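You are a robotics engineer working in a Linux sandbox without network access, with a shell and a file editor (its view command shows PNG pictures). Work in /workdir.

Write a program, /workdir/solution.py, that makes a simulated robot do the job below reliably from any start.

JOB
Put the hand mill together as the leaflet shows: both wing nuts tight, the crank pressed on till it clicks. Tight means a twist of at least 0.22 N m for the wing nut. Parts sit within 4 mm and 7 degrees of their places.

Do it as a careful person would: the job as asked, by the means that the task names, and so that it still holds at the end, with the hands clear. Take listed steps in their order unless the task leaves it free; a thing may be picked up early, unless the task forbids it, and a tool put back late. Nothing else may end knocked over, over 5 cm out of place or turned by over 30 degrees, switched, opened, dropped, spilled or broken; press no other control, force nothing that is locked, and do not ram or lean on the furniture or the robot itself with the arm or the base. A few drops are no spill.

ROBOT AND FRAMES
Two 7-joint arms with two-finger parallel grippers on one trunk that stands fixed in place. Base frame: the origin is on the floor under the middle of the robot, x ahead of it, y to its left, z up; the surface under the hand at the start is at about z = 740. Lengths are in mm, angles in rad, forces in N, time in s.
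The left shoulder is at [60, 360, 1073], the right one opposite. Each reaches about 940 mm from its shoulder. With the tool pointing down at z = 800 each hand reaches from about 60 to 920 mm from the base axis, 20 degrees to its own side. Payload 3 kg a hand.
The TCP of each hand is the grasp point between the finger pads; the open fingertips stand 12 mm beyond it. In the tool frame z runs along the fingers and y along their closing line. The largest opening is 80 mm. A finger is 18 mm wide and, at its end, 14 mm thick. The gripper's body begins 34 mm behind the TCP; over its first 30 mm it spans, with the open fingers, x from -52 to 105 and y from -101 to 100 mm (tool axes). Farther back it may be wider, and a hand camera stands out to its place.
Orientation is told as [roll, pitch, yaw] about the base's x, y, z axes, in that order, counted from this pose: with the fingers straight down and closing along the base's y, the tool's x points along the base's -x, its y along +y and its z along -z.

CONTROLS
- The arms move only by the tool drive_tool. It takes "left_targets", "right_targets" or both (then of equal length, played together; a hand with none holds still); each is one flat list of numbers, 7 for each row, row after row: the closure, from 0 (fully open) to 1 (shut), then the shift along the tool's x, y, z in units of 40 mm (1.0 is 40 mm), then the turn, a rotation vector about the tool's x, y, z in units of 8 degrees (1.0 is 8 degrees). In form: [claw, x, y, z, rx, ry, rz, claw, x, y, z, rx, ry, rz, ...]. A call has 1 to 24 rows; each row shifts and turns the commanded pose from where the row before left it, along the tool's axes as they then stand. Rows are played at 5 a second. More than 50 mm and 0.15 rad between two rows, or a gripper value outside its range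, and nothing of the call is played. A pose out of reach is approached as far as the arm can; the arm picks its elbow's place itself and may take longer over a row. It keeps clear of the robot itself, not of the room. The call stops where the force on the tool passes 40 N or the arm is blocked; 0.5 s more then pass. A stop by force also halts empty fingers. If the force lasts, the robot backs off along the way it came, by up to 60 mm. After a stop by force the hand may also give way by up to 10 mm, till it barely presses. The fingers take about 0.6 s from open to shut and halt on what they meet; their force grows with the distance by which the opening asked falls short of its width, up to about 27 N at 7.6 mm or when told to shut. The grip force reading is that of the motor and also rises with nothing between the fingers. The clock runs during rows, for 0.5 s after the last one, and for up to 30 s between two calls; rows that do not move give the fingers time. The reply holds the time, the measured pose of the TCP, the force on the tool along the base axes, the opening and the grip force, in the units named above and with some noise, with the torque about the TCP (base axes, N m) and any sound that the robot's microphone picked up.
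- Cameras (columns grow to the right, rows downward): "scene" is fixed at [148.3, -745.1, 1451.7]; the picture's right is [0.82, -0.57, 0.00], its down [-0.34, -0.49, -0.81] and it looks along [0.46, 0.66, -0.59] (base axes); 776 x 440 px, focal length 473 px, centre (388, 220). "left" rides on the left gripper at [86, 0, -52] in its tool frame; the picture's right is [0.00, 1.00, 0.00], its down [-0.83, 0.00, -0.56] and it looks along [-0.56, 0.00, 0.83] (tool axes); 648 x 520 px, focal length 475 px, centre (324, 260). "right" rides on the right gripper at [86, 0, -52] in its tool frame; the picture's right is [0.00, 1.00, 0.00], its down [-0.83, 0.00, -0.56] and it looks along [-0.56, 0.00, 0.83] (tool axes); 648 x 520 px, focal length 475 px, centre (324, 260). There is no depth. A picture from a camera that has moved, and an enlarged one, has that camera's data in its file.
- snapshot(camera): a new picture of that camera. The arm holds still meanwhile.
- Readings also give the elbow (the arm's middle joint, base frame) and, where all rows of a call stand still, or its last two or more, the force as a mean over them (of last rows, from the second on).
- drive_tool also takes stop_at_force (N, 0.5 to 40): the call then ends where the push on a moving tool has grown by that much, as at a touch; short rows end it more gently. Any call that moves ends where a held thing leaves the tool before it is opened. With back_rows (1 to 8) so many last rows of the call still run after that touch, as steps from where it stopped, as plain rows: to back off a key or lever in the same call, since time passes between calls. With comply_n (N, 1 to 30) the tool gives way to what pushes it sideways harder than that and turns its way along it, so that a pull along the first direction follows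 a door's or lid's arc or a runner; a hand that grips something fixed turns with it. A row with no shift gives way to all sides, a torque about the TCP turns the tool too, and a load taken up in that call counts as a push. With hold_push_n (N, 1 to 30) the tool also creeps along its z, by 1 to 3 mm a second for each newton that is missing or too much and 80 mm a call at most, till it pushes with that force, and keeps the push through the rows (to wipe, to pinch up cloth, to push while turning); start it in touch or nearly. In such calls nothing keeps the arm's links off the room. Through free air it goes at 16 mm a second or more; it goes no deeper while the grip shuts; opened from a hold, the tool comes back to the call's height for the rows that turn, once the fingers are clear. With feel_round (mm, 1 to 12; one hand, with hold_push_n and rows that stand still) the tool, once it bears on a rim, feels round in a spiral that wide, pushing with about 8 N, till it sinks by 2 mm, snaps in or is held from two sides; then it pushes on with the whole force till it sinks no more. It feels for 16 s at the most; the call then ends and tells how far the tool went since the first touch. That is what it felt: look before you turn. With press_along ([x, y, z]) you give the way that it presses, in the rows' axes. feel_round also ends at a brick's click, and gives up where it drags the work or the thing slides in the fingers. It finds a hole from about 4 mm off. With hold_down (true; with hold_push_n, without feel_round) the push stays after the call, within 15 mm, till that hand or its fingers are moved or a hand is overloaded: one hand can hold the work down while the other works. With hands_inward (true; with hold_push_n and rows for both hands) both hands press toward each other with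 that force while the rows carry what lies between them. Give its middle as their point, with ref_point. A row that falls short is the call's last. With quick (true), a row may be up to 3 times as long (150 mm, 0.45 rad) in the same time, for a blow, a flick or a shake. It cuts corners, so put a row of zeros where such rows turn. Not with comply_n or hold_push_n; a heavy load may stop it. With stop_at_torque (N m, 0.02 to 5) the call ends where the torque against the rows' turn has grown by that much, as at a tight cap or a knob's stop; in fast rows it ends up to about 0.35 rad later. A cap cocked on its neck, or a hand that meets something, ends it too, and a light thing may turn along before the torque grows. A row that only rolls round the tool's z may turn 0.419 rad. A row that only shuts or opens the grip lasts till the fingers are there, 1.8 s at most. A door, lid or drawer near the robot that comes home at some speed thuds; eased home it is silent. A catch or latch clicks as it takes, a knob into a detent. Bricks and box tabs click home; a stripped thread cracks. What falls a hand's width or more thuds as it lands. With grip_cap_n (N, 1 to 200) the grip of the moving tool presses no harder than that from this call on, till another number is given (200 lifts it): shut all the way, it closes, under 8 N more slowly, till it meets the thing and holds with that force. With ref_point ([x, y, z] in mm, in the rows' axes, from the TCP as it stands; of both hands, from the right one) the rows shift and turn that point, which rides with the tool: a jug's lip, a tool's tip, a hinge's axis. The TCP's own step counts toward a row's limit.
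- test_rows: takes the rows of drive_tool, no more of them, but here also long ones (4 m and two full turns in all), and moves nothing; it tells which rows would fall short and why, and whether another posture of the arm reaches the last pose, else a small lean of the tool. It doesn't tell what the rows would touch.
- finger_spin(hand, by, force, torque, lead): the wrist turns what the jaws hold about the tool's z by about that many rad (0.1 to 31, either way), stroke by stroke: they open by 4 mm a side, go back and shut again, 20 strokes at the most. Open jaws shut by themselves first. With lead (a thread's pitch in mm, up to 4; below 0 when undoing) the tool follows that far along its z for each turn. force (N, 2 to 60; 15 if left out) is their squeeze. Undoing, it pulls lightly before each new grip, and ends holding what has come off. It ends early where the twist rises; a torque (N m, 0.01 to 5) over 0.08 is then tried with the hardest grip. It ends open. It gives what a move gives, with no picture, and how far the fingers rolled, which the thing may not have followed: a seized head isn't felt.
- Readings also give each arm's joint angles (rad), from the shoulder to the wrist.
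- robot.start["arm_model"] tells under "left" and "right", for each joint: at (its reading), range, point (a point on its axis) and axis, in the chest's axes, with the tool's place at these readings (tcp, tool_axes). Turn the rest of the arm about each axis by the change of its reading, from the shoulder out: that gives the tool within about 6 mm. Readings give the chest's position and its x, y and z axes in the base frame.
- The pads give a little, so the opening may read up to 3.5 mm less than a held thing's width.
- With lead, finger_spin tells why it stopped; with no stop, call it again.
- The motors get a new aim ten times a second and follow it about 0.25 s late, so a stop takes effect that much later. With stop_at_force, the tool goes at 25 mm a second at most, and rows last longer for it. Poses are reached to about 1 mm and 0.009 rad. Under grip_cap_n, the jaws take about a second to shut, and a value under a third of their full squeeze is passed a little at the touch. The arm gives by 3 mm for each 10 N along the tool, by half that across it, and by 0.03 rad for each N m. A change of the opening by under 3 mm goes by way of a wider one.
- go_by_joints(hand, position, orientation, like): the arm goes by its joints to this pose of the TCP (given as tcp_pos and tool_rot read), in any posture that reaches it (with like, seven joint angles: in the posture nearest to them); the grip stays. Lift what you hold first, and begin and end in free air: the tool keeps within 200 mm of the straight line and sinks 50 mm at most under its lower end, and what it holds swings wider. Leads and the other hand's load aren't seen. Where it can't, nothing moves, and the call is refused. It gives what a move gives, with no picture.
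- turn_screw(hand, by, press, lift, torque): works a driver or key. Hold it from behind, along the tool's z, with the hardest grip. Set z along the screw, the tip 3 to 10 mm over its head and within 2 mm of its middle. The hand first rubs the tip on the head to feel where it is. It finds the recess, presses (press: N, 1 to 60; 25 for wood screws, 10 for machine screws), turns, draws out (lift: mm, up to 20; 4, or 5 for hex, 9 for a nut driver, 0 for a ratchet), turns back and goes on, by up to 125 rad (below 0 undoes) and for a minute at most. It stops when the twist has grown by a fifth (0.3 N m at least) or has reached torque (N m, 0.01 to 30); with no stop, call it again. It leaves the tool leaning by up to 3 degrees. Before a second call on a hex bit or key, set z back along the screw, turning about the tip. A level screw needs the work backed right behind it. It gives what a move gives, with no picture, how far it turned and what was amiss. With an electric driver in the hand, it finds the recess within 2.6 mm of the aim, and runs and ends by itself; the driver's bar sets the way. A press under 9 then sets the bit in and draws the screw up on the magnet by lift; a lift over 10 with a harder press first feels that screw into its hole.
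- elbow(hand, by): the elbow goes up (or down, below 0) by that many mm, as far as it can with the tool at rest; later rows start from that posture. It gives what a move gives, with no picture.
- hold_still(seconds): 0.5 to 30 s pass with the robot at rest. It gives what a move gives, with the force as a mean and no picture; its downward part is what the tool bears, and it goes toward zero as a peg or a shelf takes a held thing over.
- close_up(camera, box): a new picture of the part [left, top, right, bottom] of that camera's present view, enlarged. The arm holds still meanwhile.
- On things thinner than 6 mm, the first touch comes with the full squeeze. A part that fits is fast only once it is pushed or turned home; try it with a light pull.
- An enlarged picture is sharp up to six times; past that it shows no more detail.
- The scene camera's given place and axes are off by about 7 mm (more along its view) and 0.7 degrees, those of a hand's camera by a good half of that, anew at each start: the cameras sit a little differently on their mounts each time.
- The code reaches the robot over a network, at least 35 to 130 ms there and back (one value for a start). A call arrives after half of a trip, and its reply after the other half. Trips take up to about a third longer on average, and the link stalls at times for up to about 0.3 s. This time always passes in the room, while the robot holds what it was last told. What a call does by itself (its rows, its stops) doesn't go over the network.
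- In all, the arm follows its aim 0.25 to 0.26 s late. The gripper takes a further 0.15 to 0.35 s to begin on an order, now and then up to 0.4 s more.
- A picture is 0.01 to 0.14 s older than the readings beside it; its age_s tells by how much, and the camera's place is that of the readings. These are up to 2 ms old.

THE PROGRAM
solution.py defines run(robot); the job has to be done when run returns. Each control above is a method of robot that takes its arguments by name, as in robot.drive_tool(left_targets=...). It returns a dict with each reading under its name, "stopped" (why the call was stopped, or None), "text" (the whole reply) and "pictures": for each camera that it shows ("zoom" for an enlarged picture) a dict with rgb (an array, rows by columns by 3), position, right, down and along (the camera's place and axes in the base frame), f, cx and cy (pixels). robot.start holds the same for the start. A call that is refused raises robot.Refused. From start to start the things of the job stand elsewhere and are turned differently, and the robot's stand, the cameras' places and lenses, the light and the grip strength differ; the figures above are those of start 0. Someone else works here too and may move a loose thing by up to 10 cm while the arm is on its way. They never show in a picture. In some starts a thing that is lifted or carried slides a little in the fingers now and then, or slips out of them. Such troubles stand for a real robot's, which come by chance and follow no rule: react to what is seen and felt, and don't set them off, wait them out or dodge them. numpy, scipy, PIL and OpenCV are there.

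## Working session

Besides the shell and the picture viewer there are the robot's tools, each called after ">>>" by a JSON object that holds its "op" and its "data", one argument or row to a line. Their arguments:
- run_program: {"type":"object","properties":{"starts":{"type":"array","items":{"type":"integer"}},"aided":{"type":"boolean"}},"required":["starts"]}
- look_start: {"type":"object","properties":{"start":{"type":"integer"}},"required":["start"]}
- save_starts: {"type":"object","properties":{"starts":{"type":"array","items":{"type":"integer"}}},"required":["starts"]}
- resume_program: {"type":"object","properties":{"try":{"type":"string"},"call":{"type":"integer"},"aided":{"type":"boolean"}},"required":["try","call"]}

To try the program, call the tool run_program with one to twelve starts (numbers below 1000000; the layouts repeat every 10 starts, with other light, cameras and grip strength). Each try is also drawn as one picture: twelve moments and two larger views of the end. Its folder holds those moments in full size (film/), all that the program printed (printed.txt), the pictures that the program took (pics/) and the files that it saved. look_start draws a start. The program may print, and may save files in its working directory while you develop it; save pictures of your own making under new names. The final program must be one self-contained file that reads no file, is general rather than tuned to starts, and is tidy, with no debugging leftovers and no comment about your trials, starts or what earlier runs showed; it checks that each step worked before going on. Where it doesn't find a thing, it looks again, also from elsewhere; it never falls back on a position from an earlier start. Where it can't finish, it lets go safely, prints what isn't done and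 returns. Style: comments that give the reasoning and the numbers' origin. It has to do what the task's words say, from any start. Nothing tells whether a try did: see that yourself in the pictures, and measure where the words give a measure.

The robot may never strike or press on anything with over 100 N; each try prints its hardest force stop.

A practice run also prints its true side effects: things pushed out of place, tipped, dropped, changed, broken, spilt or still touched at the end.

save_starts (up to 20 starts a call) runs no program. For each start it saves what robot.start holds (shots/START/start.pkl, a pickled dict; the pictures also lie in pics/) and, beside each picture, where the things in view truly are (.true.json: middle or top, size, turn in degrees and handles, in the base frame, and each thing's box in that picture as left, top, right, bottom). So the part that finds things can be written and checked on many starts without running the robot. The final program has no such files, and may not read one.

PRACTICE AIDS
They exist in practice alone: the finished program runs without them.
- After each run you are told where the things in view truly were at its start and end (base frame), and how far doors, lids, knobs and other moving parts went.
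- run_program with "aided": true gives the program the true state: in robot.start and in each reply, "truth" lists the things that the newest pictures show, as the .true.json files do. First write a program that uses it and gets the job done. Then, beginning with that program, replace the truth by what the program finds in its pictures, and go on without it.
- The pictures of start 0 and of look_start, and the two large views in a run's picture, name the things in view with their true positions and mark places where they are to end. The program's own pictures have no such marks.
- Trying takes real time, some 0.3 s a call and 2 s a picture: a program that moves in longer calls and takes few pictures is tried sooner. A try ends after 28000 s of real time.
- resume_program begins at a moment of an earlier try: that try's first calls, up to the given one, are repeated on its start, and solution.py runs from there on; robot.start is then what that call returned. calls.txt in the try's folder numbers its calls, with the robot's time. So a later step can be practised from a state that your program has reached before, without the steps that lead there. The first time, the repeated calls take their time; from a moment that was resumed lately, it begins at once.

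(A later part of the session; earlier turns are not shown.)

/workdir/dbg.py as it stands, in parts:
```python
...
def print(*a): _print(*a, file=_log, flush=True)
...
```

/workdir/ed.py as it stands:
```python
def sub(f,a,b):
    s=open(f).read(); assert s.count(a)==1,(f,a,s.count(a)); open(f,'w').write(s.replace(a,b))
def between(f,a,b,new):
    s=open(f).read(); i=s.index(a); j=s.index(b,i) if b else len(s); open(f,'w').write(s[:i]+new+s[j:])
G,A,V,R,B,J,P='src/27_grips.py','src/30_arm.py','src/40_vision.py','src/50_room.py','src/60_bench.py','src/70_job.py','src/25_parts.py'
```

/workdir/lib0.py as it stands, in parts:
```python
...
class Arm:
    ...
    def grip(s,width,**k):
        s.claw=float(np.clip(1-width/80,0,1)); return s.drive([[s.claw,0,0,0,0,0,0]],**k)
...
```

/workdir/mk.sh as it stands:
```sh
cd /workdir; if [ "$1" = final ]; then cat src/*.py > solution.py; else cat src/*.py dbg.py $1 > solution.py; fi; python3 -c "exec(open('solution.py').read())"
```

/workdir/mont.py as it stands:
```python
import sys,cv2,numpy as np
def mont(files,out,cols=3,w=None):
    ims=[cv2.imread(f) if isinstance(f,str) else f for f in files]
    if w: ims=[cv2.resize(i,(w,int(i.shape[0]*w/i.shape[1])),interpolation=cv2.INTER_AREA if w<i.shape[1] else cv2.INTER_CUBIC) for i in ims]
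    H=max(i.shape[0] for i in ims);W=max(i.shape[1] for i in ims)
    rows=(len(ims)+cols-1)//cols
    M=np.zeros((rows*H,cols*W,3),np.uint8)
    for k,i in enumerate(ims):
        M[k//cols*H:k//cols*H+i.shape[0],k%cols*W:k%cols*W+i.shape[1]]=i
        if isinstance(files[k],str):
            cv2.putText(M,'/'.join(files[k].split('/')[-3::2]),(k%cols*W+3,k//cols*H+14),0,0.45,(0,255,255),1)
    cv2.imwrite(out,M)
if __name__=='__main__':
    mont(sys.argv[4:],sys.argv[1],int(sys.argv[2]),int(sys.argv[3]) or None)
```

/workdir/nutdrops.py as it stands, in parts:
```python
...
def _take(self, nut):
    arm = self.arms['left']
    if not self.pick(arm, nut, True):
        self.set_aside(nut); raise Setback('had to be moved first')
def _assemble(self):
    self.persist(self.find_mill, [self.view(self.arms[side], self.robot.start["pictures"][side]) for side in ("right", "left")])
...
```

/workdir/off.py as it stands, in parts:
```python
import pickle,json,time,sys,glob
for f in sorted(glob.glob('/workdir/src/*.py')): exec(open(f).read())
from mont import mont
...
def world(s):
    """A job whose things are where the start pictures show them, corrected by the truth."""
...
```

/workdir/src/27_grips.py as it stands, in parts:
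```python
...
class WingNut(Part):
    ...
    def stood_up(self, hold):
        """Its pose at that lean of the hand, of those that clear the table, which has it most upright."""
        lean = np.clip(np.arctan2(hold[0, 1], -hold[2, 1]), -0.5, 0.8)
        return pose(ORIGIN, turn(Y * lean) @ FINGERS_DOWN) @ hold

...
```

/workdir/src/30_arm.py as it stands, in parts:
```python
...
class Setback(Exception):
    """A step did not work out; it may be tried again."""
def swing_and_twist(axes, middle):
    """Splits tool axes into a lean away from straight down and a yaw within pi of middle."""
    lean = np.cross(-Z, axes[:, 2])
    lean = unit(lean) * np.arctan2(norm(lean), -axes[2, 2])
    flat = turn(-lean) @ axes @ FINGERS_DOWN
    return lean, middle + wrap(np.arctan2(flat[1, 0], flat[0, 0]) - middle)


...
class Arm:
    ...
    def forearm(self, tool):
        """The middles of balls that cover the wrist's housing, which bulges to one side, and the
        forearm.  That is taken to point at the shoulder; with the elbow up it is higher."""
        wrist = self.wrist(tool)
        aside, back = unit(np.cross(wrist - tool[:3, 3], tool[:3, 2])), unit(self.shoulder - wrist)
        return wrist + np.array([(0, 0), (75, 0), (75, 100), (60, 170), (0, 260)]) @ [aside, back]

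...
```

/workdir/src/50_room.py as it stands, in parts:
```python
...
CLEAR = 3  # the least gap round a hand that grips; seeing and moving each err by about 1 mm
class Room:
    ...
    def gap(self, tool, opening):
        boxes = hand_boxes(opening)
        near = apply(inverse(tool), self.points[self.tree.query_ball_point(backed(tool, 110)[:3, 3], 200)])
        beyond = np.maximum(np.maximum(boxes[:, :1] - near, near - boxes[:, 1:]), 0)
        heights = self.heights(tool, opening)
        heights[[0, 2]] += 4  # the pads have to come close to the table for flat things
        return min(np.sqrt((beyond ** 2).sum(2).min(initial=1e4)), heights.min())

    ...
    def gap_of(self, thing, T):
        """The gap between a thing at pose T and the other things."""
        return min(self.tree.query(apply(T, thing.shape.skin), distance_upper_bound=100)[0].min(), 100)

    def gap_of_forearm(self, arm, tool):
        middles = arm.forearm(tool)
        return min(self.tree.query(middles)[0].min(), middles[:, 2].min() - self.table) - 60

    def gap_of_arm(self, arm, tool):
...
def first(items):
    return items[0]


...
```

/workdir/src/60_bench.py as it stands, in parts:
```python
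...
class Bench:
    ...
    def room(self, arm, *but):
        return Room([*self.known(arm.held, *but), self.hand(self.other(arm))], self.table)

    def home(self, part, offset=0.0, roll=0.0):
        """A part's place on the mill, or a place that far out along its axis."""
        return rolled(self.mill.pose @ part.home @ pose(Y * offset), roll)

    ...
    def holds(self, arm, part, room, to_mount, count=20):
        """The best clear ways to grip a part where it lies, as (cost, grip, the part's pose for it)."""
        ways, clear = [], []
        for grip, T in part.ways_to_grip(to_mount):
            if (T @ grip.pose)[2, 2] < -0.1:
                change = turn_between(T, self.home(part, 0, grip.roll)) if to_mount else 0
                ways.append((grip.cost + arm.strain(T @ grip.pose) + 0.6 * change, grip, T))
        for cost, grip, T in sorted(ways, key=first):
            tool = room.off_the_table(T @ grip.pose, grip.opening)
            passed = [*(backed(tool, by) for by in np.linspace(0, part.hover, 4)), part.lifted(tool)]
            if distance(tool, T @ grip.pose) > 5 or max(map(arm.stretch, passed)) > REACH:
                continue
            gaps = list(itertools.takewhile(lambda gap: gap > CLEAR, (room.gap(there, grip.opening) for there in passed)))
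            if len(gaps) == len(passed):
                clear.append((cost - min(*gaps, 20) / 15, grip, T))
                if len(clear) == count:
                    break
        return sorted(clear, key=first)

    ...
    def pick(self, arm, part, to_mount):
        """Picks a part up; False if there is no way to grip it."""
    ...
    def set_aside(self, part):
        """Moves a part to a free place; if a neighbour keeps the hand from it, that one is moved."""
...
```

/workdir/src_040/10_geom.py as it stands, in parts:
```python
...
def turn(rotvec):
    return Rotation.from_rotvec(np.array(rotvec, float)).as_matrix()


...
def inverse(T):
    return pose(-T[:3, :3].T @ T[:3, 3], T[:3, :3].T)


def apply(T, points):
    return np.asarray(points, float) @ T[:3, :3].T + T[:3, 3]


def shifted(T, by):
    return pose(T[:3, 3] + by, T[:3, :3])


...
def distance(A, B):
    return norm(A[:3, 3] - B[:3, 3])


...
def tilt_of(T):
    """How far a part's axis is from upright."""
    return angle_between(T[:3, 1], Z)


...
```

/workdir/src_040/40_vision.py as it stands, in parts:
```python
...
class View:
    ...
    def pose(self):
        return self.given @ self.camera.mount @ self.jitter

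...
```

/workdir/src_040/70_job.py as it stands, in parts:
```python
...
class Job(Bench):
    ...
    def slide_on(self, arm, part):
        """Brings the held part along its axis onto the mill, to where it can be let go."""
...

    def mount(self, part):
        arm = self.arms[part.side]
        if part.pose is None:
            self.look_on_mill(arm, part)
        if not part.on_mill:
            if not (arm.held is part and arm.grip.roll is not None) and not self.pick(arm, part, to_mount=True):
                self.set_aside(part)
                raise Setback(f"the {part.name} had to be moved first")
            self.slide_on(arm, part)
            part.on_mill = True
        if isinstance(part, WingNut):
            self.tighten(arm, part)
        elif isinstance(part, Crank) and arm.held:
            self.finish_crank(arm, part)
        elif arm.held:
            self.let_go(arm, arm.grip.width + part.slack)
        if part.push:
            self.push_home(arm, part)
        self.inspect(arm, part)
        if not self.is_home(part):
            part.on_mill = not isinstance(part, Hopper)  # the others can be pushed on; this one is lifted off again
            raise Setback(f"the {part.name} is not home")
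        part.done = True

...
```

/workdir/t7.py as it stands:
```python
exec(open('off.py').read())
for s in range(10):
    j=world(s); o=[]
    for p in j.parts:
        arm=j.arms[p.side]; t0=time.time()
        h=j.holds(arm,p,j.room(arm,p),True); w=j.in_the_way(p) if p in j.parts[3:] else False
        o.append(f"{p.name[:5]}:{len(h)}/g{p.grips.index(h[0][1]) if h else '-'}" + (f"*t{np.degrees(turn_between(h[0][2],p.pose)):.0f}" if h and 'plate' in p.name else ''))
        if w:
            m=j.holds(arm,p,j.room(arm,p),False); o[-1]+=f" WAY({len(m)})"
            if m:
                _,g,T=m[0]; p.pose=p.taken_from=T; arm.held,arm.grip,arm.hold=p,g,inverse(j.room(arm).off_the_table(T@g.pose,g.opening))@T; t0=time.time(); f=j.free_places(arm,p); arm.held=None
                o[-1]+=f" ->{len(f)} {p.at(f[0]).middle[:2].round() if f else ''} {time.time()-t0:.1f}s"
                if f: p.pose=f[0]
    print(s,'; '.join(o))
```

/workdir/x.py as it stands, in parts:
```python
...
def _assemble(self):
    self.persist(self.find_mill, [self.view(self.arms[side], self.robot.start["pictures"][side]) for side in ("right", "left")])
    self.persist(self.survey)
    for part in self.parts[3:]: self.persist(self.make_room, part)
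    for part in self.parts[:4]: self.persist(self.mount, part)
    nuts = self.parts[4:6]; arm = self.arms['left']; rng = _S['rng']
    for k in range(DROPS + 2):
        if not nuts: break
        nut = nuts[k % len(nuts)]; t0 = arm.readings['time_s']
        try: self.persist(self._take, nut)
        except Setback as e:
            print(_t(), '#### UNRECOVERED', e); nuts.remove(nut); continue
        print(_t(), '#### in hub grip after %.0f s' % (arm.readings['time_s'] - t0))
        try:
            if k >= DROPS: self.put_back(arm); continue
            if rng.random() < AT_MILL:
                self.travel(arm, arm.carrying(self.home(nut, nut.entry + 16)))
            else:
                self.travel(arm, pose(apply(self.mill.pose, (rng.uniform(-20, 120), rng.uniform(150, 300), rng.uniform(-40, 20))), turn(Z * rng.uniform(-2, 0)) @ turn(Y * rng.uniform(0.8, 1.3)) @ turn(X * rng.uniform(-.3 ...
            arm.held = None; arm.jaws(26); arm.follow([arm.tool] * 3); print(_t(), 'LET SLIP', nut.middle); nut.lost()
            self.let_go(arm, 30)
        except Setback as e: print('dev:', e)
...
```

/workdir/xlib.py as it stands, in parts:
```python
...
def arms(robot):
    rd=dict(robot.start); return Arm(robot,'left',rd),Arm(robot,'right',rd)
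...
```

```bash
cd /workdir && cat > e7.py <<'EOF'
from ed import *
sub(R,'''        middles = arm.forearm(tool)
        return min(self.tree.query(middles)[0].min(), middles[:, 2].min() - self.table) - 60
''','''        """The arm is 60 mm in radius; where it puts its elbow shifts the wrist by some 25 more."""
        middles = arm.forearm(tool)
        return min(self.tree.query(middles)[0].min(), middles[:, 2].min() - self.table) - 85
''')
sub(B,'''            gaps = list(itertools.takewhile(lambda gap: gap > CLEAR, (room.gap(there, grip.opening) for there in passed)))
''','''            gaps = (min(room.gap(there, grip.opening), room.gap_of_forearm(arm, there)) for there in passed)
            gaps = list(itertools.takewhile(lambda gap: gap > CLEAR, gaps))
''')
sub(J,'''            if not (arm.held is part and arm.grip.roll is not None) and not self.pick(arm, part, to_mount=True):
                self.set_aside(part)
                raise Setback(f"the {part.name} had to be moved first")
            self.slide_on(arm, part)
''','''            if not (arm.held is part and arm.grip.roll is not None):
                self.fetch(arm, part)
            self.slide_on(arm, part)
''')
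sub(J,'''    def mount(self, part):
''','''    def fetch(self, arm, part):
        """Picks a part up for mounting.  If it lies badly for that, it is moved or stood up first."""
        for _ in range(4):
            if self.pick(arm, part, to_mount=True):
                return
            self.set_aside(part)
        raise Setback(f"the {part.name} does not come to lie so that it can be mounted")

    def mount(self, part):
''')
sub('nutdrops.py','''    if not self.pick(arm, nut, True):
        self.set_aside(nut); raise Setback('had to be moved first')
''','''    self.fetch(arm, nut)
''')
EOF
python3 e7.py && python3 t7.py && cat > t21.py <<'EOF'
exec(open('off.py').read())
from multiprocessing import Pool
def one(a):
    s,k,r,n,spread=a; rng=np.random.default_rng(n)
    j=world(s); p=j.parts[k]; rests=(*p.rests,*p.falls)
    for q in j.parts[:k]: q.pose=j.home(q); q.on_mill=q.done=True
    arm=j.arms['left']; room=j.room(arm,p); rest,per=rests[r]
    for _ in range(200):
        xy=(*rng.normal((60 if k==5 else -60,65),45),-140) if spread==0 else (rng.uniform(-80,200),rng.uniform(100,450),-140)
        T=pose(apply(j.mill.pose,xy),turn(Z*rng.uniform(0,7)))@shifted(rest,-apply(rest,p.shape.middle)*(1,1,0))
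        if room.gap_of(p,T)>4 and xy[0]>-125: break
    p.pose=T
    def ok(a,m,*b): return [(c,g) for c,g,T in j.holds(a,p,j.room(a,p,*b),m) if abs(swing_and_twist((T@g.pose)[:3,:3],a.easy_yaw)[1]-a.easy_yaw)<2.7]
    if ok(arm,True): return 'direct',xy,0
    for a in j.arms.values():
        h=ok(a,False)
        if h: return a.side+('-%d'%(round(np.degrees(tilt_of(p.stood_up(inverse(h[0][1].pose))))/15)*15) if r else '')+('-wing' if h[0][1].width<5 else ''),xy,h[0][0]
    return ('neighbour' if any(ok(arm,False,q) for q in j.parts[k+1:] if distance(q.pose,T)<250) else 'none'),xy,0
if __name__=='__main__':
    import collections
    with Pool(2) as P:
        for spread in (0,1):
          for k,r in ((4,0),(5,0),(4,1),(5,2),(4,4)):
            t0=time.time(); R=P.map(one,[((0,2,3,5,6,8,9)[n%7],k,r,n+100*r,spread) for n in range(42)])
            print(spread,k,r,dict(collections.Counter(x[0] for x in R)),'none:',[np.round(x[1][:2]).astype(int).tolist() for x in R if x[0]=='none'],'%.0fs'%(time.time()-t0),flush=True)
EOF
python3 t21.py
```

```text
0 auger:3/g1; eared:2/g0*t0; hubbe:3/g0*t0; bridg:6/g0; wing :2/g0; wing :2/g0; crank:1/g1; hoppe:20/g0
1 auger:3/g1; eared:2/g0*t0; hubbe:2/g0*t0; bridg:5/g0; wing :1/g0; wing :0/g- WAY(10) ->36 [610.  80.] 1.5s; crank:0/g- WAY(9) ->76 [ 610. -500.] 0.4s; hoppe:20/g0
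2 auger:3/g1; eared:3/g0*t0; hubbe:3/g0*t0; bridg:4/g1; wing :0/g- WAY(20) ->76 [730. 220.] 1.3s; wing :1/g0; crank:1/g1; hoppe:20/g0
3 auger:3/g1; eared:3/g0*t0; hubbe:2/g0*t0; bridg:4/g0; wing :0/g- WAY(20) ->67 [690. 300.] 1.1s; wing :0/g-; crank:1/g1; hoppe:20/g0
4 auger:3/g1; eared:2/g0*t0; hubbe:2/g0*t0; bridg:6/g0; wing :2/g0; wing :2/g0; crank:1/g1; hoppe:20/g0 WAY(20) ->80 [ 610. -620.] 1.2s
5 auger:3/g1; eared:3/g0*t0; hubbe:3/g0*t0; bridg:6/g0; wing :0/g-; wing :2/g0; crank:1/g1; hoppe:20/g0
6 auger:3/g1; eared:2/g0*t0; hubbe:2/g0*t0; bridg:3/g0; wing :2/g0; wing :2/g0; crank:1/g1; hoppe:17/g0
7 auger:3/g1; eared:3/g0*t0; hubbe:3/g0*t0; bridg:6/g0; wing :2/g0; wing :0/g- WAY(20) ->33 [730. 300.] 0.8s; crank:1/g1; hoppe:20/g0
8 auger:3/g1; eared:3/g0*t0; hubbe:2/g0*t0; bridg:6/g0; wing :2/g0; wing :2/g0; crank:1/g1; hoppe:20/g0
9 auger:3/g1; eared:3/g0*t0; hubbe:3/g0*t0; bridg:6/g0; wing :0/g- WAY(9) ->36 [730. 400.] 0.8s; wing :1/g0; crank:1/g1; hoppe:20/g0
0 4 0 {'left': 34, 'none': 2, 'direct': 4, 'left-wing': 2} none: [[-51, 41], [-29, 21]] 19s
0 5 0 {'left': 35, 'none': 6, 'direct': 1} none: [[152, -50], [10, 32], [142, -74], [91, 21], [-4, 23], [95, 18]] 18s
0 4 1 {'left-15': 27, 'left-90': 5, 'left-30': 2, 'left-75': 7, 'left-45': 1} none: [] 18s
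0 5 2 {'left-15': 17, 'left-90': 8, 'left-30': 4, 'none': 9, 'left-45': 1, 'left-75': 2, 'left-60': 1} none: [[82, -6], [14, 41], [71, 20], [11, 36], [112, 25], [-1, 36], [56, 32], [127, 9], [93, -36]] 23s
0 4 4 {'left-45': 25, 'none': 8, 'left-75': 2, 'left-60': 1, 'left-105': 2, 'left-90': 4} none: [[-42, 37], [13, 20], [-21, 34], [-46, 22], [19, 38], [-53, 31], [-53, 40], [-24, 31]] 24s
1 4 0 {'direct': 35, 'left': 7} none: [] 4s
1 5 0 {'direct': 36, 'left': 6} none: [] 4s
1 4 1 {'left-15': 26, 'left-45': 7, 'left-30': 4, 'left-60': 2, 'left-75': 3} none: [] 8s
1 5 2 {'left-15': 31, 'left-30': 4, 'left-45': 5, 'none': 1, 'left-75': 1} none: [[195, 309]] 8s
1 4 4 {'left-45': 36, 'left-90': 3, 'left-60': 2, 'left-75': 1} none: [] 8s
```

```bash
cd /workdir && sed 's#/workdir/src/#/workdir/src_040/#' off.py > off_old.py && sed 's/off.py/off_old.py/' t7.py > t7o.py && python3 t7o.py
```

```text
0 auger:3/g1; eared:2/g0*t0; hubbe:3/g0*t0; bridg:6/g0; wing :2/g0; wing :2/g0; crank:1/g1; hoppe:20/g0
1 auger:3/g1; eared:2/g0*t0; hubbe:3/g0*t0; bridg:5/g0; wing :1/g0; wing :0/g- WAY(10) ->36 [610.  80.] 1.3s; crank:0/g- WAY(9) ->76 [ 610. -500.] 0.3s; hoppe:20/g0
2 auger:3/g1; eared:3/g0*t0; hubbe:3/g0*t0; bridg:4/g1; wing :0/g- WAY(20) ->76 [730. 220.] 1.1s; wing :1/g0; crank:1/g1; hoppe:20/g0
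3 auger:3/g1; eared:3/g0*t0; hubbe:2/g0*t0; bridg:4/g0; wing :0/g- WAY(20) ->67 [690. 300.] 1.0s; wing :0/g-; crank:1/g1; hoppe:20/g0
4 auger:3/g1; eared:2/g0*t0; hubbe:3/g0*t0; bridg:6/g0; wing :2/g0; wing :2/g0; crank:1/g1; hoppe:20/g0 WAY(20) ->80 [ 610. -620.] 0.9s
5 auger:3/g1; eared:3/g0*t0; hubbe:3/g0*t0; bridg:6/g0; wing :0/g-; wing :2/g0; crank:1/g1; hoppe:20/g0
6 auger:3/g1; eared:2/g0*t0; hubbe:2/g0*t15; bridg:3/g0; wing :2/g0; wing :2/g0; crank:1/g1; hoppe:17/g0
7 auger:3/g1; eared:3/g0*t0; hubbe:3/g0*t0; bridg:6/g0; wing :2/g0; wing :0/g- WAY(20) ->33 [730. 300.] 0.7s; crank:1/g1; hoppe:20/g0
8 auger:3/g1; eared:3/g0*t0; hubbe:2/g0*t0; bridg:6/g0; wing :2/g0; wing :2/g0; crank:1/g1; hoppe:20/g0
9 auger:3/g1; eared:3/g0*t0; hubbe:3/g0*t0; bridg:6/g0; wing :0/g- WAY(9) ->36 [730. 400.] 0.7s; wing :1/g0; crank:1/g1; hoppe:20/g0
```

```bash
cd /workdir && sed -i 's/rng.uniform(-40, 20))), turn(Z \* rng.uniform(-2, 0)) @ turn(Y \* rng.uniform(0.8, 1.3))/rng.uniform(-10, 40))), turn(Z * rng.uniform(-2, -0.8)) @ turn(Y * rng.uniform(0.8, 1.3))/' nutdrops.py && grep -n "rng.uniform(-10, 40)" nutdrops.py | cut -c1-120; (echo "DROPS=6; AT_MILL=0.3"; cat nutdrops.py) > x.py; sh mk.sh x.py
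```

```text
45:                self.travel(arm, pose(apply(self.mill.pose, (rng.uniform(-20, 120), rng.uniform(150, 300), rng.unifor
```

>>> {"op": "run_program", "data": {
  "starts": [71,72,76,79],
  "aided": true
}}

```text
start 71: the program ran to its end; ended at 751 s after 606 calls; force stops 0; side effects: none; picture: runs/041_start71/film.png
truly, at the start (base frame, mm): mill auger middle [680.0, 192.0, 758.0], turned 24.0 degrees; eared grinding plate middle [910.0, 178.0, 787.0], turned 0.0 degrees; hubbed grinding plate middle [910.0, 253.0, 786.0], turned 121.0 degrees; mill bridge middle [648.0, -4.0, 750.0], turned 90.0 degrees; mill hopper middle [775.0, -390.0, 782.0], turned 115.0 degrees; wing nut middle [780.0, 205.0, 751.0], turned -25.0 degrees; wing nut middle [606.0, -60.0, 751.0], turned 26.0 degrees; mill crank middle [596.0, -394.0, 752.0], turned 179.0 degrees
truly, at the end (base frame, mm): mill auger middle [650.0, -179.0, 879.0], turned 179.0 degrees; eared grinding plate middle [650.0, -126.0, 879.0], turned 88.0 degrees; hubbed grinding plate middle [650.0, -109.0, 878.0], turned 180.0 degrees; mill bridge middle [650.0, -102.0, 879.0], turned 90.0 degrees; mill hopper middle [775.0, -390.0, 782.0], turned 115.0 degrees; wing nut middle [611.0, 281.0, 751.0], turned -138.0 degrees; wing nut middle [611.0, -80.0, 747.0], turned 35.0 degrees; mill crank middle [608.0, -500.0, 752.0], turned 179.0 degrees
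not be gripped.
Trying again: the wing nut lies where it cannot be gripped.
Trying again: the wing nut lies where it cannot be gripped.
Trying again: the wing nut lies where it cannot be gripped.
Trying again: the wing nut lies where it cannot be gripped.
Trying again: the wing nut lies where it cannot be gripped.
Trying again: the wing nut lies where it cannot be gripped.
Trying again: the wing nut lies where it cannot be gripped.
Trying again: the wing nut lies where it cannot be gripped.
Trying again: the wing nut lies where it cannot be gripped.
Not done: wing nut, wing nut, crank, hopper

start 72: the program ran to its end; ended at 2009 s after 1481 calls; force stops 0; side effects: none; picture: runs/041_start72/film.png
truly, at the start (base frame, mm): mill auger middle [611.0, 302.0, 758.0], turned -32.0 degrees; eared grinding plate middle [910.0, 278.0, 787.0], turned 0.0 degrees; hubbed grinding plate middle [910.0, 353.0, 786.0], turned 121.0 degrees; mill bridge middle [746.0, 64.0, 750.0], turned 96.0 degrees; mill hopper middle [809.0, -251.0, 782.0], turned 15.0 degrees; wing nut middle [717.0, 133.0, 751.0], turned 10.0 degrees; wing nut middle [593.0, 109.0, 751.0], turned -99.0 degrees; mill crank middle [589.0, -306.0, 752.0], turned 177.0 degrees
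truly, at the end (base frame, mm): eared grinding plate middle [650.0, -26.0, 879.0], turned 97.0 degrees; hubbed grinding plate middle [650.0, -9.0, 878.0], turned 0.0 degrees; mill bridge middle [650.0, -2.0, 879.0], turned 90.0 degrees; mill hopper middle [809.0, -251.0, 782.0], turned 15.0 degrees; wing nut middle [728.0, 340.0, 751.0], turned -102.0 degrees; mill crank middle [589.0, -306.0, 752.0], turned 177.0 degrees
Trying again: the wing nut is not to be seen.
Trying again: the wing nut is not to be seen.
Trying again: the wing nut is not to be seen.
Trying again: the wing nut is not to be seen.
Trying again: the wing nut is not to be seen.
Trying again: the wing nut does not come to lie so that it can be mounted.
Not done: wing nut, wing nut, crank, hopper

start 76: the program ran to its end; ended at 837 s after 636 calls; force stops 0; side effects: none; picture: runs/041_start76/film.png
truly, at the start (base frame, mm): mill auger middle [610.0, 287.0, 758.0], turned 3.0 degrees; eared grinding plate middle [960.0, 228.0, 787.0], turned 0.0 degrees; hubbed grinding plate middle [960.0, 303.0, 786.0], turned 121.0 degrees; mill bridge middle [740.0, 26.0, 750.0], turned 90.0 degrees; mill hopper middle [796.0, -176.0, 782.0], turned 39.0 degrees; wing nut middle [814.0, 117.0, 751.0], turned 159.0 degrees; wing nut middle [715.0, 265.0, 751.0], turned -33.0 degrees; mill crank middle [740.0, -338.0, 752.0], turned 166.0 degrees
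truly, at the end (base frame, mm): eared grinding plate middle [700.0, -76.0, 879.0], turned 98.0 degrees; hubbed grinding plate middle [700.0, -59.0, 878.0], turned 178.0 degrees; mill bridge middle [700.0, -52.0, 879.0], turned 90.0 degrees; mill hopper middle [803.0, -92.0, 772.0], turned 19.0 degrees; wing nut middle [724.0, 409.0, 751.0], turned 84.0 degrees; wing nut middle [781.0, 91.0, 751.0], turned 44.0 degrees; mill crank middle [740.0, -338.0, 752.0], turned 166.0 degrees
not be gripped.
Trying again: the wing nut lies where it cannot be gripped.
Trying again: the wing nut lies where it cannot be gripped.
Trying again: the wing nut lies where it cannot be gripped.
Trying again: the wing nut lies where it cannot be gripped.
Trying again: the wing nut lies where it cannot be gripped.
Trying again: the wing nut lies where it cannot be gripped.
Trying again: the wing nut lies where it cannot be gripped.
Trying again: the wing nut lies where it cannot be gripped.
Trying again: the wing nut lies where it cannot be gripped.
Not done: wing nut, wing nut, crank, hopper

start 79: the program ran to its end; ended at 669 s after 538 calls; force stops 0; side effects: none; picture: runs/041_start79/film.png
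truly, at the start (base frame, mm): mill auger middle [591.0, 399.0, 758.0], turned 4.0 degrees; eared grinding plate middle [910.0, 378.0, 787.0], turned 0.0 degrees; hubbed grinding plate middle [910.0, 453.0, 786.0], turned 121.0 degrees; mill bridge middle [633.0, 252.0, 750.0], turned 104.0 degrees; mill hopper middle [722.0, -117.0, 782.0], turned -27.0 degrees; wing nut middle [646.0, 119.0, 751.0], turned 12.0 degrees; wing nut middle [820.0, 315.0, 751.0], turned -98.0 degrees; mill crank middle [609.0, -293.0, 752.0], turned 160.0 degrees
truly, at the end (base frame, mm): mill auger middle [650.0, 21.0, 879.0], turned 1.0 degrees; eared grinding plate middle [650.0, 74.0, 879.0], turned 100.0 degrees; hubbed grinding plate middle [650.0, 91.0, 878.0], turned 0.0 degrees; mill bridge middle [650.0, 98.0, 879.0], turned 90.0 degrees; mill hopper middle [722.0, -117.0, 782.0], turned -27.0 degrees; wing nut middle [732.0, 404.0, 751.0], turned 14.0 degrees; wing nut middle [613.0, 483.0, 751.0], turned -153.0 degrees; mill crank middle [609.0, -293.0, 752.0], turned 160.0 degrees
Not done: wing nut, wing nut, crank, hopper
```

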